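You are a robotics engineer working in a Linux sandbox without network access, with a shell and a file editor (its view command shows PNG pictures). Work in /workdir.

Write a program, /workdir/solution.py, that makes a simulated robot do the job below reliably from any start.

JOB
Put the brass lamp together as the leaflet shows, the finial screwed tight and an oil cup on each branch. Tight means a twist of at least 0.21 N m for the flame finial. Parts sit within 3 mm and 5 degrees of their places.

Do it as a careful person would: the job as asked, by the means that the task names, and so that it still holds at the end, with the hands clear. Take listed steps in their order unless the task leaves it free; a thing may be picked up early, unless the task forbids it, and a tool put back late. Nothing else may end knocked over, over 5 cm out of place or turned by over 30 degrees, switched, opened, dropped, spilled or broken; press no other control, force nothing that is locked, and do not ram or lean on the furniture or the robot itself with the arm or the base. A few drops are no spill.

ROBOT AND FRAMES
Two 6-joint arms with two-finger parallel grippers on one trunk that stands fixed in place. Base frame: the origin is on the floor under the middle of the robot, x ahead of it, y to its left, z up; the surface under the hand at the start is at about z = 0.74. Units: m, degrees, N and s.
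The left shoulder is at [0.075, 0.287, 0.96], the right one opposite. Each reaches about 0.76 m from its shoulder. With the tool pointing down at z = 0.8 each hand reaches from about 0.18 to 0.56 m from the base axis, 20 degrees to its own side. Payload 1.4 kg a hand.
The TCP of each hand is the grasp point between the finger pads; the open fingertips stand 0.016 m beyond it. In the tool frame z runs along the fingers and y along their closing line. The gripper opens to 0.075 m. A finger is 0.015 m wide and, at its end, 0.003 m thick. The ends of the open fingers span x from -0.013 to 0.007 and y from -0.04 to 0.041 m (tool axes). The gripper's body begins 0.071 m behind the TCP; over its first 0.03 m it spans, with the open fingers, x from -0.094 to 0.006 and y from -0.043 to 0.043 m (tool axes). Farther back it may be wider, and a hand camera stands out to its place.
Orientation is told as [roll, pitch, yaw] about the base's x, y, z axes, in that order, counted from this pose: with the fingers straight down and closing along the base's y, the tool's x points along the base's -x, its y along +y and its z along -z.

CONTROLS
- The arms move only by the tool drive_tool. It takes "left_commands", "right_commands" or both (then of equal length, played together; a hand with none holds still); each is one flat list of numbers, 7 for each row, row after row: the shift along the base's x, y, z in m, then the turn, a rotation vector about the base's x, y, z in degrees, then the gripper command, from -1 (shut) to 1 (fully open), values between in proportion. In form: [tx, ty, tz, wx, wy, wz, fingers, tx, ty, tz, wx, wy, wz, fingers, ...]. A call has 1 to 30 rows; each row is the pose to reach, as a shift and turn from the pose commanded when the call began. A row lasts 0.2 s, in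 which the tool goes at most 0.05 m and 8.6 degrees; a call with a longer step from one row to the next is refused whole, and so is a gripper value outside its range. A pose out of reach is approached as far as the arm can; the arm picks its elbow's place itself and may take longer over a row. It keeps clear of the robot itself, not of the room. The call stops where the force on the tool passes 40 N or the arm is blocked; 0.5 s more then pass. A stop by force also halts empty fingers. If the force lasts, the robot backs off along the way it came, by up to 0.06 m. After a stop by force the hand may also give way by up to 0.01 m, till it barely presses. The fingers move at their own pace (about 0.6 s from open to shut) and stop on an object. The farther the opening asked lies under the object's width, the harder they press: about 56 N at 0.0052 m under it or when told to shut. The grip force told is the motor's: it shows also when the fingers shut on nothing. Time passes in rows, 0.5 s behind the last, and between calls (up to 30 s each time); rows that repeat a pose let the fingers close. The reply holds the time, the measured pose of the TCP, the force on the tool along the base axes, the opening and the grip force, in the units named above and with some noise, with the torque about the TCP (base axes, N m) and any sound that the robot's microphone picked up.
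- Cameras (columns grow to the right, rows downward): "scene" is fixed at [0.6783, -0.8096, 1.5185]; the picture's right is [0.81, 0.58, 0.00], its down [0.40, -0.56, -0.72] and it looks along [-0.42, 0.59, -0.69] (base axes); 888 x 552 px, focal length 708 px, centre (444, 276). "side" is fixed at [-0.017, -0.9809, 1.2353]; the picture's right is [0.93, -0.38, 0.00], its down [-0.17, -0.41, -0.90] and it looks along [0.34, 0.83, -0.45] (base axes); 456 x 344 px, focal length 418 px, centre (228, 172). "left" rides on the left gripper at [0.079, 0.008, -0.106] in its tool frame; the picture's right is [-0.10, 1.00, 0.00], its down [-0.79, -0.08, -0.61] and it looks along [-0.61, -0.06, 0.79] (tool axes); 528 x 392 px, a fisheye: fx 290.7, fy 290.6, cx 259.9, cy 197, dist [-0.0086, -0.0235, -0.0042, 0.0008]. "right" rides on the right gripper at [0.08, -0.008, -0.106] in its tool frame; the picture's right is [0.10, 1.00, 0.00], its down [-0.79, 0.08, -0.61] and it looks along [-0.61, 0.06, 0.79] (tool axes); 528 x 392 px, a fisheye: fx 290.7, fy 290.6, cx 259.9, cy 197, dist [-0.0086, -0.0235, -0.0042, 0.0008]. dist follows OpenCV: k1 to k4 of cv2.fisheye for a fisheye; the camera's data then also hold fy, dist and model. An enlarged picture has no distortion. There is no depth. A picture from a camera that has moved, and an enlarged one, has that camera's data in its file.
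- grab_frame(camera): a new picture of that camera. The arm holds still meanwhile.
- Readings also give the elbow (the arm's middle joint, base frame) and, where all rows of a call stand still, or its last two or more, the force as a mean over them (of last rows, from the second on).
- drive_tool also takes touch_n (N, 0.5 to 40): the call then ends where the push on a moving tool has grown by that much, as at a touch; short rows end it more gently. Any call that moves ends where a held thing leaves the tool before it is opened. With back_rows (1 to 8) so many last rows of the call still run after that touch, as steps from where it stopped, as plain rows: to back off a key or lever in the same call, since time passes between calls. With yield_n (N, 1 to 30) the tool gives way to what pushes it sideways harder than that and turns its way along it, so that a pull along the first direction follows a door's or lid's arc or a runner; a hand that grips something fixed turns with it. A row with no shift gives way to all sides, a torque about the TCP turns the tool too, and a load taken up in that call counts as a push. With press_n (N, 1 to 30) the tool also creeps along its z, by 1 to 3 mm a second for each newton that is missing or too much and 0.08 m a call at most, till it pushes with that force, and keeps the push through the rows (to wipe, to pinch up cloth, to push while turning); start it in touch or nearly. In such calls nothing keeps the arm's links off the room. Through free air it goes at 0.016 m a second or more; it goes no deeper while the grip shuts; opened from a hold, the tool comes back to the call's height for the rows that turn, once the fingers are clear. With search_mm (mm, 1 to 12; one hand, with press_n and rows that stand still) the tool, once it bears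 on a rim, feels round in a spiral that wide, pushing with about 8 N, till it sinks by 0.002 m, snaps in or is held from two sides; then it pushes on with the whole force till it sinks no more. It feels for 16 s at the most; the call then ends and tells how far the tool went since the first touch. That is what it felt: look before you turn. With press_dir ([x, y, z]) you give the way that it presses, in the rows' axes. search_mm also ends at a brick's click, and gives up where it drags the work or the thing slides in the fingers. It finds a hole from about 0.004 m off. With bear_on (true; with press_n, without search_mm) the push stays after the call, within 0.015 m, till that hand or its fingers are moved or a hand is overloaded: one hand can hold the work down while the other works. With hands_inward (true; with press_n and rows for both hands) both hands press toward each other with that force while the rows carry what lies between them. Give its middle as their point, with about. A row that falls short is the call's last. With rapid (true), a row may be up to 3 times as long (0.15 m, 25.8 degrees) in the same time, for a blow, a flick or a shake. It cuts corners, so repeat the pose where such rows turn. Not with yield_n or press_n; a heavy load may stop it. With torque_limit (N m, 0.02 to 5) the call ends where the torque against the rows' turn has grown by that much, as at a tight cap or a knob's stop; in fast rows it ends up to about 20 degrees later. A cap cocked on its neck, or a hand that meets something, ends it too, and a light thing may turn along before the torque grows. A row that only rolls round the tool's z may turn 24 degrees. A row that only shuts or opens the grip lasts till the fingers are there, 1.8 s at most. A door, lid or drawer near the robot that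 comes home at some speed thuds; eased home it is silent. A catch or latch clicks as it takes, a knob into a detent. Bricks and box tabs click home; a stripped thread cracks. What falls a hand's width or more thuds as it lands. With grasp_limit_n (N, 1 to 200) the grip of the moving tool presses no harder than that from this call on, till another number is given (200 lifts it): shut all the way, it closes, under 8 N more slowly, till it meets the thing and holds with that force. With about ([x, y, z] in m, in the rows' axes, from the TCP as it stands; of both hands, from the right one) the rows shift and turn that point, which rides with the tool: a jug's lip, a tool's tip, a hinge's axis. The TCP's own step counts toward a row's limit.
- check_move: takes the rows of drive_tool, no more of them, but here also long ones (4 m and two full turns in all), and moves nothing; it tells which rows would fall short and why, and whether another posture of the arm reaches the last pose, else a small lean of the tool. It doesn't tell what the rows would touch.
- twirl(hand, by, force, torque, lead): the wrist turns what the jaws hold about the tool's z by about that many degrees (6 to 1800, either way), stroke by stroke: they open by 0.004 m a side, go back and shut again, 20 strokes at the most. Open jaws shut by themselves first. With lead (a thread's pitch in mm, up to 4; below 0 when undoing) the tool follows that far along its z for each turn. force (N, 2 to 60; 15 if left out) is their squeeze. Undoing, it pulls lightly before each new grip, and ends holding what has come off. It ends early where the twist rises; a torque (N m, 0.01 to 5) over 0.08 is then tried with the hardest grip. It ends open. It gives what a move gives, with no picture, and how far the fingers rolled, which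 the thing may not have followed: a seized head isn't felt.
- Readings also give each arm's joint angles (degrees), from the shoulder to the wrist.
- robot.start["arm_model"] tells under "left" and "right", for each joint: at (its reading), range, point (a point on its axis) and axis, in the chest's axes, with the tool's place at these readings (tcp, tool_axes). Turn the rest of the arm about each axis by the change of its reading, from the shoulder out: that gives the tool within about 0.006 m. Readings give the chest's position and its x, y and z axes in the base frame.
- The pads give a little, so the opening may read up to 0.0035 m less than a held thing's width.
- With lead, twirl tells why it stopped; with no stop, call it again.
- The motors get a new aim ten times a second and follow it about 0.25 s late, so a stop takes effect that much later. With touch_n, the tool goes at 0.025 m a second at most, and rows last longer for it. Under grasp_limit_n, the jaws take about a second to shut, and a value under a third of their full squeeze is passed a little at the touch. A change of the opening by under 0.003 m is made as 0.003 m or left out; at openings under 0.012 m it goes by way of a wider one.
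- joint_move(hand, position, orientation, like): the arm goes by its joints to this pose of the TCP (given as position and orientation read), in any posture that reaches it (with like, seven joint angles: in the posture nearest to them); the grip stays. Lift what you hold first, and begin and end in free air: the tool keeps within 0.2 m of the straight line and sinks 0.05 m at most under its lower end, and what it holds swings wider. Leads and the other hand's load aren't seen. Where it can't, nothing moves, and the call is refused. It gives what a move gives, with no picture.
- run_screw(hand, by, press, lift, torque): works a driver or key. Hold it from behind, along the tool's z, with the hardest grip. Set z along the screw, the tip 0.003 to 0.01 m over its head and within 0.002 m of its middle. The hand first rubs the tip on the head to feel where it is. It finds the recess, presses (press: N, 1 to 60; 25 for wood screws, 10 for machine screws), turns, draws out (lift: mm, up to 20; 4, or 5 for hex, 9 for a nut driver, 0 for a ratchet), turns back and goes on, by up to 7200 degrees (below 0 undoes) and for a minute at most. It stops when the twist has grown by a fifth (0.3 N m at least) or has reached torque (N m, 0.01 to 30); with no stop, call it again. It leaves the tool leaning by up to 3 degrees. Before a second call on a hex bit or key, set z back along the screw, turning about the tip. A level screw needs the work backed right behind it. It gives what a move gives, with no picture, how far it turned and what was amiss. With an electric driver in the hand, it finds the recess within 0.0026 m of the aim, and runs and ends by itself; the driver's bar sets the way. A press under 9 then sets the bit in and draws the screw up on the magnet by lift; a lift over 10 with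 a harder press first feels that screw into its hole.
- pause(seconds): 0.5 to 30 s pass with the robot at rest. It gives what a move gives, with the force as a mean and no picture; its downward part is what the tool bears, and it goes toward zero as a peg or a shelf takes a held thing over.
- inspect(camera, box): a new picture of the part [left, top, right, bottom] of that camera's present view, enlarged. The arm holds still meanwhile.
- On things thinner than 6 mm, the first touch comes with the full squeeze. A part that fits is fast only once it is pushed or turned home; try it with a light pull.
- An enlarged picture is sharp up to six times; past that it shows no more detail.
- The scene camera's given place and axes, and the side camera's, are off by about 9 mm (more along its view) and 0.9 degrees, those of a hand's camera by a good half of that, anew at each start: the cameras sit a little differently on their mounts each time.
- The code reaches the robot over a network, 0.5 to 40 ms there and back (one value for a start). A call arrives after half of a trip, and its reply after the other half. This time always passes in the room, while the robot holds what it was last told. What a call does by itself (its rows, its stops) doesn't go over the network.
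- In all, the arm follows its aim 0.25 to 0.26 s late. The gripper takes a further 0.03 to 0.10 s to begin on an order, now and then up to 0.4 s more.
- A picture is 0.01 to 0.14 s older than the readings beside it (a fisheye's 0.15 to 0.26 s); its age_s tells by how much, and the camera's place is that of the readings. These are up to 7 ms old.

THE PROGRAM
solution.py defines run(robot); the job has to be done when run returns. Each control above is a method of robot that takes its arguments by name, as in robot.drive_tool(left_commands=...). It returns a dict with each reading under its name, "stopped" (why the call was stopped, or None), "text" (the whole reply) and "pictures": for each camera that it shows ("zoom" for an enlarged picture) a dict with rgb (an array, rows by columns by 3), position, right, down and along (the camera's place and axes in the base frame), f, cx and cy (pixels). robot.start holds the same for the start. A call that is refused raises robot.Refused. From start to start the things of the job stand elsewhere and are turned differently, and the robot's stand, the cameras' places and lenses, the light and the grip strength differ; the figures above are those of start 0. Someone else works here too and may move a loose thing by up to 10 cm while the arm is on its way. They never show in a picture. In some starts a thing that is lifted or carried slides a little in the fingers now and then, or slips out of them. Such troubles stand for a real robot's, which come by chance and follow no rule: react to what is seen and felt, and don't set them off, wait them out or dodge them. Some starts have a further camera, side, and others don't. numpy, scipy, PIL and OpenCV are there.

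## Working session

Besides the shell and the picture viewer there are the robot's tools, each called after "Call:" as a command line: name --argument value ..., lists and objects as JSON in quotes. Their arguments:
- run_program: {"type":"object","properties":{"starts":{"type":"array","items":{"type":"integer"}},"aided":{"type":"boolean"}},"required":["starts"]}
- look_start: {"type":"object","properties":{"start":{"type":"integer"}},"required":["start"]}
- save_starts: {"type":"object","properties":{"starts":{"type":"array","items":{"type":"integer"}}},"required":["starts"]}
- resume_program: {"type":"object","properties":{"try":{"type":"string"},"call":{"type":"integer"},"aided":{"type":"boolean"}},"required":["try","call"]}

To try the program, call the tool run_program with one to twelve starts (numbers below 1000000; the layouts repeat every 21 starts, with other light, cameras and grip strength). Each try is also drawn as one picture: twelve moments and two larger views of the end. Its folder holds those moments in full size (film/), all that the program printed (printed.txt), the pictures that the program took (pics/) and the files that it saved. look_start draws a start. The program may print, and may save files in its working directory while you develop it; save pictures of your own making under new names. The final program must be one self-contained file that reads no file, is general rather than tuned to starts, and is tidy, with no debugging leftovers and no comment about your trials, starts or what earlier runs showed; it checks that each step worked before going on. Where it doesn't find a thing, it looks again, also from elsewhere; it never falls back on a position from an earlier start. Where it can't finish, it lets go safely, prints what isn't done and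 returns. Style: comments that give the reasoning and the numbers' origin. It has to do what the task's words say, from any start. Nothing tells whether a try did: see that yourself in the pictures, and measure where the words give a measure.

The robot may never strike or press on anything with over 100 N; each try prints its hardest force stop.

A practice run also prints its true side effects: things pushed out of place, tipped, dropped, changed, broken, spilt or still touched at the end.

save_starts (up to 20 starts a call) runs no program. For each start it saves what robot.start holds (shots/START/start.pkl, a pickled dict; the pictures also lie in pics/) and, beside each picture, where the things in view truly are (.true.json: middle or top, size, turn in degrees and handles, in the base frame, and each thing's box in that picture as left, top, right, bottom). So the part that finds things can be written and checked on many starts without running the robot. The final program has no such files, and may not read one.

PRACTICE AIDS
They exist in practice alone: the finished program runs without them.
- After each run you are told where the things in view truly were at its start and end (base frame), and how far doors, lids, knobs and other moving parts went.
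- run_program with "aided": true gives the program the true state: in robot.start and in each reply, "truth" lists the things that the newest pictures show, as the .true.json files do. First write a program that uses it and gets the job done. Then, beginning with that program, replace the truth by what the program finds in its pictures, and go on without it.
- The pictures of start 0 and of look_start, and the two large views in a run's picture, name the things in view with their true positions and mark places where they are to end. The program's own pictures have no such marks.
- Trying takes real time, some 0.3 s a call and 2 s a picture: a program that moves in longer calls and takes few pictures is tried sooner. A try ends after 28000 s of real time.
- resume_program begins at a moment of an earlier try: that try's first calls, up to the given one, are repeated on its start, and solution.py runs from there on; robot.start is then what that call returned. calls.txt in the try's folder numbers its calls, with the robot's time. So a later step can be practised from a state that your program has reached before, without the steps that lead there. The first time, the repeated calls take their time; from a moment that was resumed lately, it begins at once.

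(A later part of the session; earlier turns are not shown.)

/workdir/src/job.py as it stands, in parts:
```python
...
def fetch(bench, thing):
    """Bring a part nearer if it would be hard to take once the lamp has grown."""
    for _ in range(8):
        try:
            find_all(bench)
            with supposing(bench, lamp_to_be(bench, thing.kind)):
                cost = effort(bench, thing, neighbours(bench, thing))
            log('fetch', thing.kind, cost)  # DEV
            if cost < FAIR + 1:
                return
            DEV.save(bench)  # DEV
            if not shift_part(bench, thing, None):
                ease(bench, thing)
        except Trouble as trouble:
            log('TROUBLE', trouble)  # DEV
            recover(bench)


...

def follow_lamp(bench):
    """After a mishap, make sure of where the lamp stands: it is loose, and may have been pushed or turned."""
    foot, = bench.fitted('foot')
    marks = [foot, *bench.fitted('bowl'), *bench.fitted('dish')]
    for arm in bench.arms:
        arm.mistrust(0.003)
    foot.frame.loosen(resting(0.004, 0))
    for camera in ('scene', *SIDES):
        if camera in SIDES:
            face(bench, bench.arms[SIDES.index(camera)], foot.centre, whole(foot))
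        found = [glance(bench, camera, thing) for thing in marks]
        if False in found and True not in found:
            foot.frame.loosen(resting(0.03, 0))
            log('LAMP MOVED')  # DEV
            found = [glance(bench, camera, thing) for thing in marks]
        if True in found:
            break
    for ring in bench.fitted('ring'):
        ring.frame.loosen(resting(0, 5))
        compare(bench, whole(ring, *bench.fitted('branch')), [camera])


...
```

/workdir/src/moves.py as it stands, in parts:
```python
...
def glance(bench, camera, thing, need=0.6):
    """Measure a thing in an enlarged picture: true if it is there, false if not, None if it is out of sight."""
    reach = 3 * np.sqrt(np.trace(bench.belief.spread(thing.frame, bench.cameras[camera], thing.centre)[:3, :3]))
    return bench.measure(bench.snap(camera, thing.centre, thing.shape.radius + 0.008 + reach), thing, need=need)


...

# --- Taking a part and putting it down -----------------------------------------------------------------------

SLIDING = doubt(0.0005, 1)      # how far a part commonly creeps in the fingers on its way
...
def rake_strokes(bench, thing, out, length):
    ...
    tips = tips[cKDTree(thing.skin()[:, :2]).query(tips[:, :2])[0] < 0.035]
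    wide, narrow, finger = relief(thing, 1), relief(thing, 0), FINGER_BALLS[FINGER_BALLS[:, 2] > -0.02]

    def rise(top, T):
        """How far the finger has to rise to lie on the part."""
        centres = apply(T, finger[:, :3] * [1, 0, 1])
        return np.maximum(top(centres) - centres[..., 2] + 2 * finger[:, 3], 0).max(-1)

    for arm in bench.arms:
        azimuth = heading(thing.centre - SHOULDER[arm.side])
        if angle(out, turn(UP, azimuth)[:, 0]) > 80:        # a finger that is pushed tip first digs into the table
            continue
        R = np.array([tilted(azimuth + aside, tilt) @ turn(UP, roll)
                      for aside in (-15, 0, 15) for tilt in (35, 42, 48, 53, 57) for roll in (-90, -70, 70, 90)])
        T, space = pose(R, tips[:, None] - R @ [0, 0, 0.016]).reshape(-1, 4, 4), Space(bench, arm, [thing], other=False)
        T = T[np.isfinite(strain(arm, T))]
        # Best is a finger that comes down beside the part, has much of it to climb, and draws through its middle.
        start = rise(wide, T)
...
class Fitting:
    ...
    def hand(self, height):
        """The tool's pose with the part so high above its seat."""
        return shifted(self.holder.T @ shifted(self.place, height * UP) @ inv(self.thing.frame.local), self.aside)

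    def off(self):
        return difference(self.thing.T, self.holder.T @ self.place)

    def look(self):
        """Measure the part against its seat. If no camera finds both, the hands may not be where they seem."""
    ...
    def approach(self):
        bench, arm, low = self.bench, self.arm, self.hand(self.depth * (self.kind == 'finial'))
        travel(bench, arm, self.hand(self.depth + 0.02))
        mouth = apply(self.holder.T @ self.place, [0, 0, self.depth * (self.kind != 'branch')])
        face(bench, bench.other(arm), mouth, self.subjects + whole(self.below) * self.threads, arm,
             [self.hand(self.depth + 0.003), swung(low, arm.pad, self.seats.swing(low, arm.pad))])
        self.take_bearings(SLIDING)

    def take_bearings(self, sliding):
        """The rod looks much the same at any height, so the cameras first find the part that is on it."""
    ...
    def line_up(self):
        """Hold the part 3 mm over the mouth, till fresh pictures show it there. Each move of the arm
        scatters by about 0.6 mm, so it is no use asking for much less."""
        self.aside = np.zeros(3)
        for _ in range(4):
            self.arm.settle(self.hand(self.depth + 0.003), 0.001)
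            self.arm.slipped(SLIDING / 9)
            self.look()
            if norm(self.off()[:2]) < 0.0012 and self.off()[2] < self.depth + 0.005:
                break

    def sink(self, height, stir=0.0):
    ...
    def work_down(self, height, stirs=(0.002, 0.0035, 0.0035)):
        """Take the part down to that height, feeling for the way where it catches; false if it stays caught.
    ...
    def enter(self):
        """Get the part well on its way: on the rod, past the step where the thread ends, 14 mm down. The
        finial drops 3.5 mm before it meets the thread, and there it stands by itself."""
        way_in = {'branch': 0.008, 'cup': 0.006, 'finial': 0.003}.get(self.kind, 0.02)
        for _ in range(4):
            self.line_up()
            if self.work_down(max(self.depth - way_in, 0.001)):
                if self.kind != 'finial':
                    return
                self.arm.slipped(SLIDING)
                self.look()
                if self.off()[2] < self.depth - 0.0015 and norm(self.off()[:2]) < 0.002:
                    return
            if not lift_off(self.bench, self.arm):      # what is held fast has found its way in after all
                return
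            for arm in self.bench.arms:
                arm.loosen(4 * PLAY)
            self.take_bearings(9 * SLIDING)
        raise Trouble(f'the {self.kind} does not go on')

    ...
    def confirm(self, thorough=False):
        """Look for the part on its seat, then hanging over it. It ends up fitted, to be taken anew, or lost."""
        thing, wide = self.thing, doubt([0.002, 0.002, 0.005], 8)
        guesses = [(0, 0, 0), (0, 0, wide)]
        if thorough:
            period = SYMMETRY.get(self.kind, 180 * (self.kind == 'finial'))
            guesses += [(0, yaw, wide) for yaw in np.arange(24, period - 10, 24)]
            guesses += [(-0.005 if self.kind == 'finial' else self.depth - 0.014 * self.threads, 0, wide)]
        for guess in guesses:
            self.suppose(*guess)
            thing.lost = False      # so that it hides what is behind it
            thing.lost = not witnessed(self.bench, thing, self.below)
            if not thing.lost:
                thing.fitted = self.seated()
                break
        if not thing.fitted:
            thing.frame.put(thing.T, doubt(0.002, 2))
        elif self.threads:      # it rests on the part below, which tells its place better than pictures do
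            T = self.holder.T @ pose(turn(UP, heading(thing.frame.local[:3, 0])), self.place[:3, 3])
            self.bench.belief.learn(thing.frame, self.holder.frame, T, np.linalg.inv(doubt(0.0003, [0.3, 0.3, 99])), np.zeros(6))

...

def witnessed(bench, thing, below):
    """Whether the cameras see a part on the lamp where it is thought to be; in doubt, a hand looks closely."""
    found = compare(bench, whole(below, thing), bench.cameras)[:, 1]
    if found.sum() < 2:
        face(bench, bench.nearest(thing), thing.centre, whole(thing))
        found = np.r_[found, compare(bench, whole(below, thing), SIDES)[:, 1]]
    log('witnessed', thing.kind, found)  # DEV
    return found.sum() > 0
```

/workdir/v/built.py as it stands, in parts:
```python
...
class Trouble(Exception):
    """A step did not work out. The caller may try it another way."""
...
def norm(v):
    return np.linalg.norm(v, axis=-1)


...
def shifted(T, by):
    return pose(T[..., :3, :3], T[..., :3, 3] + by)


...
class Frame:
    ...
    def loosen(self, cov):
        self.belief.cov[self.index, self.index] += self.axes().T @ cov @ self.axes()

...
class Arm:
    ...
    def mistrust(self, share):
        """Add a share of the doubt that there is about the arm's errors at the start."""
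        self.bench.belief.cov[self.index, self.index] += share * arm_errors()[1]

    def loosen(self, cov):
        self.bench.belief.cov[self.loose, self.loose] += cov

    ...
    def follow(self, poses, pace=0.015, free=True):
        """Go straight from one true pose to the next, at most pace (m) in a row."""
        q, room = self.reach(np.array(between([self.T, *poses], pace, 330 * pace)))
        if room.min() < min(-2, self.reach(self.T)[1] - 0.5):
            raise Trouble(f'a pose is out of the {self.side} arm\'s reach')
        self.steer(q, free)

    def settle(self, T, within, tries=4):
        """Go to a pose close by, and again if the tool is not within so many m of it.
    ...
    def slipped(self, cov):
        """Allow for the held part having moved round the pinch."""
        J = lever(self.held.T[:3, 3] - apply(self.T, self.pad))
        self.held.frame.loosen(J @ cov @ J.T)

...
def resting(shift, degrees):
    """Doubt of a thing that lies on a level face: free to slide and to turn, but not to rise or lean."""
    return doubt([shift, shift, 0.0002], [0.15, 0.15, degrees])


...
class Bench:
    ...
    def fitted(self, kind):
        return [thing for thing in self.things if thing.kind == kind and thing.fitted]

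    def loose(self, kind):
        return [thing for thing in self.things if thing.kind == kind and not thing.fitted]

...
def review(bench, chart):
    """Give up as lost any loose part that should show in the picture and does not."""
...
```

```bash
cd /workdir; tools/ed <<'E'
sub('moves.py',("""# --- Taking a part and putting it down""","""def sight_lamp(bench, camera):
    \"\"\"Whether a camera finds the lamp: where it should be, or else up to 0.1 m off, since it stands loose.\"\"\"
    foot, = bench.fitted('foot')
    marks = [foot, *bench.fitted('bowl'), *bench.fitted('dish')]
    found = [glance(bench, camera, thing) for thing in marks]
    if False in found and True not in found:
        before = bench.belief.cov.copy()
        foot.frame.loosen(resting(0.035, 0))
        found = [glance(bench, camera, thing, 0.7) for thing in marks]
        log('LAMP MOVED', camera, found, foot.T[:3, 3] * 100)  # DEV
        if True not in found:
            bench.belief.cov = before
    return True in found


def watch_lamp(bench):
    \"\"\"Make sure that nobody has moved the lamp: its thin rod alone could be mistaken for something behind it.\"\"\"
    foot, = bench.fitted('foot')
    before = foot.T
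    if glance(bench, 'scene', foot) is False:
        sight_lamp(bench, 'scene')
    if norm((foot.T - before)[:3, 3]) > 0.012:
        raise Trouble('the lamp has been moved')


# --- Taking a part and putting it down"""),
("""        self.take_bearings(SLIDING)

    def take_bearings""","""        watch_lamp(bench)
        self.take_bearings(SLIDING)

    def take_bearings"""),
("""        \"\"\"Hold the part 3 mm over the mouth, till fresh pictures show it there. Each move of the arm
        scatters by about 0.6 mm, so it is no use asking for much less.\"\"\"
        self.aside = np.zeros(3)
        for _ in range(4):
            self.arm.settle(self.hand(self.depth + 0.003), 0.001)
            self.arm.slipped(SLIDING / 9)
            self.look()
            if norm(self.off()[:2]) < 0.0012 and self.off()[2] < self.depth + 0.005:
                break
""","""        \"\"\"Hold the part 3 mm over the mouth, till fresh pictures show it there; false if it stays well off.

        Each move of the arm scatters by about 0.6 mm, so it is no use asking for much less.\"\"\"
        arm, self.aside = self.arm, np.zeros(3)
        for _ in range(4):
            above = self.off()[2] - self.depth
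            if norm(self.off()[:2]) > max(above, 0.003):    # on the straight way it might catch on its seat's side
                log('   over the top', self.off() * 1000)  # DEV
                arm.follow([shifted(arm.T, max(0.014 - above, 0) * UP), self.hand(self.depth + 0.014)], free=False)
            arm.settle(self.hand(self.depth + 0.003), 0.001)
            arm.slipped(SLIDING / 9)
            self.look()
            if norm(self.off()[:2]) < 0.0012 and self.off()[2] < self.depth + 0.005:
                break
        return norm(self.off()[:2]) < 0.003
"""),
("""            self.line_up()
            if self.work_down(max(self.depth - way_in, 0.001)):
                if self.kind != 'finial':
                    return
                self.arm.slipped(SLIDING)
                self.look()
                if self.off()[2] < self.depth - 0.0015 and norm(self.off()[:2]) < 0.002:
                    return
""","""            if self.line_up() and self.work_down(max(self.depth - way_in, 0.001)):
                if self.threads:
                    return
                self.arm.slipped(SLIDING)       # on so short a way, the part may only have given in the fingers
                self.look()
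                if self.off()[2] < self.depth - way_in / 2 and norm(self.off()[:2]) < 0.002 + 0.001 * (self.kind in PEGS):
                    return
                log('NOT IN', self.kind, self.off() * 1000)  # DEV
"""),
("""witnessed(self.bench, thing, self.below)""","""witnessed(self.bench, thing, self.below, 1 + thorough)"""),
("""def witnessed(bench, thing, below):
    \"\"\"Whether the cameras see a part on the lamp where it is thought to be; in doubt, a hand looks closely.\"\"\"
""","""def witnessed(bench, thing, below, votes=1):
    \"\"\"Whether so many more pictures show a part on the lamp than miss it there; in doubt, a hand looks closely.\"\"\"
"""),
("    return found.sum() > 0","    return found.sum() >= votes"))
sub('job.py',("""    marks = [foot, *bench.fitted('bowl'), *bench.fitted('dish')]
    for arm in bench.arms:
        arm.mistrust(0.003)""","""    for arm in bench.arms:
        arm.mistrust(0.003)"""),
("""        found = [glance(bench, camera, thing) for thing in marks]
        if False in found and True not in found:
            foot.frame.loosen(resting(0.03, 0))
            log('LAMP MOVED')  # DEV
            found = [glance(bench, camera, thing) for thing in marks]
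        if True in found:
            break
""","""        if sight_lamp(bench, camera):
            break
"""),
("""                follow_lamp(bench)
            review(""","""                follow_lamp(bench)
            watch_lamp(bench)
            review("""),
("""        except Trouble as trouble:
            log('TROUBLE', trouble)  # DEV
""","""        except (Trouble, ValueError, IndexError) as trouble:    # an odd picture or pose can upset the geometry, too
            log('TROUBLE', trouble, '' if isinstance(trouble, Trouble) else __import__('traceback').format_exc())  # DEV
"""))
E
sed -n 1,200p src/turns.py
```

```text
from moves import *


# --- Turning things round the rod ----------------------------------------------------------------------------

def wrapped(degrees, period=360):
    return (degrees + period / 2) % period - period / 2


def stretch(good):
    """First and last place of the longest unbroken run of true values."""
    ends = np.flatnonzero(np.diff(np.r_[0, good, 0])).reshape(-1, 2)
    return ends[np.argmax(ends[:, 1] - ends[:, 0])] - [0, 1] if len(ends) else (0, 0)


LEAD = 4.5      # degrees that the hand goes round before it meets the branch: 5 mm at that radius


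def nudges(sign):
    """Tool poses, in a branch's axes, with the tips of the shut fingers 5 mm beside its lowest bend."""
    R = np.array([tilted(azimuth, tilt) @ turn(UP, roll) for azimuth in range(0, 360, 20)
                  for tilt in (8, 22, 35, 46, 55) for roll in (-80, -40, 0, 40, 80)])
    T, tree = pose(R, [0.047, -0.035 * sign, 0.0] - R @ [0, 0, 0.016]), cKDTree(SHAPE['branch'].skin())
    for _ in range(4):
        centres, radii = hand_balls(T, 0.0)
        T = shifted(T, np.outer((tree.query(centres, distance_upper_bound=0.04)[0] - radii).min(1) - 0.005, [0, sign, 0]))
    return T[np.abs(apply(T, [0, 0, 0.012])[:, 1] + 0.015 * sign) < 0.011]


def best_stroke(bench, ring, left):
    """The best way to push a branch round by that many degrees, or by some of them: arm, branch, pose, degrees."""
    branches, G = bench.fitted('branch'), nudges(np.sign(left))
    steps = np.linspace(0, left + LEAD * np.sign(left), int(abs(left) / 8) + 3)
    orbit = np.array([about(ring.T[:3, 3], R) for R in turn(UP, steps)])
    T = orbit @ (np.array([branch.T for branch in branches])[:, None] @ G)[:, :, None]
    best = np.inf, None
    for arm in bench.arms:
        first = strain(arm, standoff(T[:, :, 0], 0.04)) / 2 + [branch.failed(arm, G) for branch in branches]
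        worst = np.maximum.accumulate(strain(arm, T), -1) * 1.5
        # The branches go round with the hand, so they matter only at the start.
        usable, later = np.isfinite(first + worst[..., 1]), Space(bench, arm, branches, other=False)
        q = arm.reach(np.array([standoff(T[usable, 0], by) for by in (0, 0.018, 0.04)]))[0]
        first[usable] += crowding(Space(bench, arm, other=False).clearance(q, 0.0).min(0), 0.003)
        bound = np.where(np.abs(steps) < 2 * LEAD, np.inf, first[..., None] + worst + np.abs(steps - steps[-1]) / 20)

        def surcharge(i, j, k):
            way = T[i[:, None], j[:, None], (k[:, None] * np.linspace(0, 1, 5)).astype(int)]
            return crowding(later.clearance(arm.reach(way)[0], 0.0).min(1), 0.005)

        cost, place = cheapest(bound, surcharge, best[0])
        if place:
            best = cost, (arm, branches[place[0]], G[place[1]], steps[place[2]])
    if not best[1]:
        raise Trouble('no branch can be reached to turn the ring')
    return best[1]


def turn_ring(bench, degrees):
    """Turn the ring, which is loose on the rod till the finial is tight, by pushing a branch round."""
    ring = bench.fitted('ring')[0]
    goal = heading(ring.T[:3, 0]) + degrees
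    for _ in range(5):
        left = wrapped(goal - heading(ring.T[:3, 0]))
        if abs(left) < 8:
            return
        arm, branch, G, by = best_stroke(bench, ring, left)
        log('FORK', left, by, arm.side, G[:3, 2], heading(branch.T[:3, 0]))  # DEV
        branch.failures.append((arm, G))
        park(bench, bench.other(arm))
        arm.grip(0.0)
        travel(bench, arm, standoff(branch.T @ G, 0.04))
        compare(bench, whole(ring, branch), [arm.side])
        arm.settle(branch.T @ G, 0.002, 2)
        steps = np.r_[np.linspace(0, by, int(abs(by) / 6) + 2)[1:], by - LEAD * np.sign(by)]
        arm.follow([about(ring.T[:3, 3], R) @ branch.T @ G for R in turn(UP, steps)], 0.006)
        branch.failures.pop()
        ring.frame.local = ring.frame.local @ pose(turn(UP, steps[-1]))
        ring.frame.loosen(resting(0.0003, 4))
        for other in bench.fitted('branch'):
            other.frame.loosen(doubt(0.0003, 1.5))
        withdraw(bench, arm)
        if compare(bench, whole(ring, *bench.fitted('branch')), [arm.side, 'scene']).max() < 1:
            raise Trouble('the ring is not to be seen after turning')
        log('   ring', wrapped(goal - heading(ring.T[:3, 0])))  # DEV


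class Spanner:
    """The hand as a spanner for the finial.

    The rod's top is mostly too high and too far for the hand to stand over it and twirl, so the hand leans,
    takes the finial by its round base and swings round the rod, stroke by stroke."""
    OPEN, PAD, PINCH = 0.044, np.array([0, 0, 0.0095]), 0.009     # the fingertips stay clear of the bead
    PITCH = 0.00125     # m a turn: an M8 thread
    # N m, as a mean of three readings that each scatter by 0.04; the task asks for 0.21. A weak grip begins
    # to slide at about the lower figure, and at twice the higher one the whole lamp would turn.
    FIRM, TIGHT = 0.29, 0.36

    def __init__(self, bench):
        self.bench, choices = bench, []
        self.foot, self.bead, self.finial = (bench.fitted(kind)[0] for kind in ('foot', 'bead', 'finial'))
        for arm in bench.arms:
            azimuths = heading(self.foot.T[:3, 3] - SHOULDER[arm.side]) + np.arange(90, -91, -5.0)
            space = Space(bench, arm, [self.finial, self.bead], other=False)
            for self.tilt in (30, 40, 50, 60, 70):
                T = self.hand(azimuths, LEVELS['finial'] + 0.004)
                cost = strain(arm, T)
                good = cost < 0.8
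                good[good] = space.clearance(arm.reach(T[good])[0], self.OPEN) > 0.008
                first, last = stretch(good)
                spare = max(last - first - 24, 0) // 2
                arc, middle = slice(first + spare, last - spare + 1), T[(first + last) // 2]
                cost = 1.5 * cost[arc].mean() + self.tilt / 300 - len(azimuths[arc]) / 12 + self.foot.failed(arm, middle[None])[0]
                choices += [(cost, self.tilt, azimuths[arc], arm, middle)] * (len(azimuths[arc]) > 7)
        if not choices:
            raise Trouble('there is no room to turn the finial')
        _, self.tilt, arc, self.arm, middle = min(choices, key=lambda choice: choice[0])
        self.foot.failures.append((self.arm, middle))
        self.stations, self.errors = np.linspace(arc[0], arc[-1], 5), np.zeros((5, 6))
        self.azimuth = self.door = arc[0]
        log('spanner', self.arm.side, self.tilt, self.stations)  # DEV

    def hand(self, azimuth, height=None):
        R, height = tilted(azimuth, self.tilt), height or self.finial.frame.local[2, 3]
        return pose(R, apply(self.foot.T, [0, 0, height + self.PINCH]) - R @ self.PAD)

    def gap(self):
        return self.finial.T[2, 3] - self.bead.T[2, 3] - (LEVELS['finial'] - LEVELS['bead'])

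    def look(self):
        return compare(self.bench, whole(self.bead, self.finial), [self.arm.side])[0, 1] == 1

    def rehearse(self):
        """Go once round the arc with open fingers, and note at each station how the arm's reading errs."""
        bench, arm = self.bench, self.arm
        park(bench, bench.other(arm))
        arm.grip(self.OPEN)
        poses = self.hand(self.stations)
        ways = [Space(bench, arm).way_out(T, self.OPEN) for T in poses]
        door = np.argmax([min(room, 0.005) + 0.1 * norm(difference(end, poses[k])[:3]) + 0.0001 * k
                          for k, (end, room) in enumerate(ways)])
        at = self.door = self.stations[door]
        outer = ways[door][0]
        travel(bench, arm, outer)
        self.look()
        arm.follow([nudged(self.hand(at), 0.35 * difference(outer, self.hand(at)))])
        if not self.look() and not witnessed(bench, self.finial, self.bead):
            self.finial.fitted, self.finial.lost = False, True
            raise Trouble('the finial is not on the rod')
        if norm(difference(arm.T, self.hand(at))[:3]) > 0.06:
            raise Trouble('the hand does not see the finial')
        for k in range(4, -1, -1):
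            arm.follow(self.hand(np.linspace(at, self.stations[k], int(abs(at - self.stations[k]) / 8) + 2)))
            at = self.stations[k]
            self.look()
            self.errors[k] = difference(arm.read, arm.T)

    def swing(self, end, free):
        azimuths = np.linspace(self.azimuth, end, int(abs(end - self.azimuth) / 6) + 2)[1:]
        errors = np.array([np.interp(-azimuths, -self.stations, e) for e in self.errors.T]).T
        self.arm.steer(inverse(self.arm.side, np.array([*map(nudged, self.hand(azimuths), errors)]))[0], free)
        self.azimuth = end

    def follow_up(self, turned):
        """See how far the finial has gone with a stroke: all the way, or less where the fingers slid."""
        start, frame = self.finial.T, self.finial.frame
        self.foot.frame.loosen(resting(0.0005, 0))
        for share in (1, 0.75, 0.5, 0.25, 0):
            T = pose(turn(UP, -share * turned + heading(start[:3, 0])), start[:3, 3] - UP * self.PITCH * share * turned / 360)
            frame.put(T, doubt([0.0003, 0.0003, 0.0005], [0.5, 0.5, 12]), self.foot.frame)
            if self.look():
                log('   stroke', turned, share, self.gap() * 1000, heading(self.finial.T[:3, 0]))  # DEV
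                return True
        frame.put(start, doubt([0.0003, 0.0003, 0.001], [0.5, 0.5, 45]), self.foot.frame)
        return False

    def tighten(self, idle):
        """One stroke in short steps with the hardest grip, till the twist is high or stalls. Gives its peak."""
        arm, twists = self.arm, [0.0, 0.0]
        for end in np.arange(self.azimuth - 5, self.stations[-1] - 1, -5):
            self.swing(end, False)
            twists.append(arm.twist - idle)
            log('      twist', end, twists[-1], arm.force)  # DEV
            means = np.convolve(twists, np.ones(3) / 3, 'valid')
            if means[-1] > self.TIGHT or means[-1] < means.max() > self.FIRM:
                break
            arm.working = max(means[-1], 0)
        return means.max()

    def run(self):
        """Run the finial down in a light grip that would slide if it bound, and tighten it in short steps."""
        arm, first, last, idle, unseen, peak = self.arm, self.stations[0], self.stations[-1], [0.0], 0, 0.0
        self.rehearse()
        for _ in range(4500 // int(first - last)):
            start, firm = first, peak > self.FIRM       # a twist that has stalled gets one more stroke
            near = firm or self.gap() < 0.0016 or idle[-1] > np.median(idle) + 0.15
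            if near:
                # The flame is wider than the base: begin where the fingers shut beside it, not on its edges.
                starts = np.arange(first, last + 20, -5)
                start = starts[np.argmax(np.abs(wrapped(starts - heading(self.finial.T[:3, 0]), 180)) < 40)]
                self.swing(start, True)
```

```bash
cd /workdir; cat runs/03[46]_start*/log.txt | grep witnessed | python3 -c "
import sys,re,collections
C=collections.Counter()
for l in sys.stdin:
    k=l.split()[2]; v=list(map(int,re.findall(r'-?\d',l[l.index('['):]))); C[k,len(v),sum(v)]+=1
for k in sorted(C): print(k,C[k],end='; ')
"; echo; cat runs/03[46]_start*/log.txt | grep -E "^ *[0-9]+ off" | wc -l;  grep -c "NO PAIR" runs/03[46]_start*/log.txt | grep -v ":0"; grep -h TROUBLE runs/03[46]_start*/log.txt | cut -c6-90 | sed 's/row [0-9]*//' | sort | uniq -c | sort -rn | head -30
```

```text
('bead', 3, 2) 4; ('bead', 3, 3) 20; ('bowl', 3, 3) 24; ('branch', 3, 2) 25; ('branch', 3, 3) 64; ('branch', 5, 2) 2; ('branch', 5, 3) 6; ('cup', 3, 2) 63; ('cup', 3, 3) 71; ('cup', 5, 2) 43; ('cup', 5, 3) 4; ('dish', 3, 2) 18; ('dish', 5, 2) 5; ('dish', 5, 3) 1; ('finial', 3, 2) 5; ('finial', 3, 3) 19; ('ring', 3, 2) 16; ('ring', 3, 3) 7; ('ring', 5, 2) 1; ('slim', 3, 2) 4; ('slim', 3, 3) 20; ('stout', 3, 2) 17; ('stout', 3, 3) 1; ('stout', 5, 2) 4; ('stout', 5, 3) 2; 
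1042
runs/034_start109/log.txt:1
     34 TROUBLE the cup is not where it was
     10 TROUBLE the left arm was stopped: stopped in  (left hand): the held thing left t
      7 TROUBLE the right arm was stopped: stopped in  (right hand): the held thing left
      6 TROUBLE the fingers do not get round the cup
      3 TROUBLE the left arm is held up
      3 TROUBLE the fingers do not get round the branch
      3 TROUBLE the cup does not go on
      2 TROUBLE the right arm is held up
      2 TROUBLE the finial is not where it was
      2 TROUBLE the finial does not go on
      1 TROUBLE the right arm would fall short
      1 TROUBLE the right arm was stopped: stopped in  (right hand): the held thing lef
      1 TROUBLE the left arm would fall short
      1 TROUBLE the left arm was stopped: stopped in  (left hand): the held thing left 
      1 TROUBLE the left arm was stopped: stopped in  (left hand): the force on the tool
      1 TROUBLE the fingers missed the cup
      1 TROUBLE the fingers do not get round the stout
      1 TROUBLE the fingers do not get round the finial
      1 TROUBLE the branch is not on its seat
      1 TROUBLE a pose is out of the right arm's reach
```

```bash
cd /workdir; tools/ed <<'E'
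sub('moves.py',("""witnessed(self.bench, thing, self.below, 1 + thorough)""","""witnessed(self.bench, thing, self.below)"""),
("""def witnessed(bench, thing, below, votes=1):
    \"\"\"Whether so many more pictures show a part on the lamp than miss it there; in doubt, a hand looks closely.\"\"\"
""","""def witnessed(bench, thing, below):
    \"\"\"Whether the cameras see a part on the lamp where it is thought to be; in doubt, a hand looks closely.

    Brass before brass is full of edges that may fit by chance, so one picture alone does not count.\"\"\"
"""),
("    return found.sum() >= votes","    return found.sum() > 1"))
E
python3 tools/build.py; python3 tools/names.py; python3 tools/unused.py v/built.py; cat tools/dryall.sh; timeout 500 tools/dryall.sh 0 5 2>&1 | tail -5; cp tools/sol_full.py solution.py
```

```text
2972 lines; longest 130
never read: ['_', '__init__', 'paper']
bound {'pad'}
surcharge {'pad'}
dups []
long []
#!/bin/bash
cd /workdir/tools; export OMP_NUM_THREADS=1 OPENBLAS_NUM_THREADS=1
echo ${@:-$(seq 0 20)} | xargs -n1 -P2 python3 dry.py > ../v/dall.txt 2>&1; sort -n ../v/dall.txt | uniq | tail -25
0 34s 322 ok di0.9 st1.1 ri0.9 sl0.3 br1.9 br2.2 br2.4@-40 fork br1.8 br2.7@-80 fork br1.9 bo0.4 be1.2 fi1.1 cu0.3 cu0.4 cu0.4 cu0.4
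5 53s 333 ok di0.9 st0.4 ri0.9 sl0.4 br1.5 br1.6 br2.1 brinf R(br 1.1) br1.5 bo0.4 be1.1 fi1.6 cu0.2 cu0.2 cu0.5 cu0.8
```

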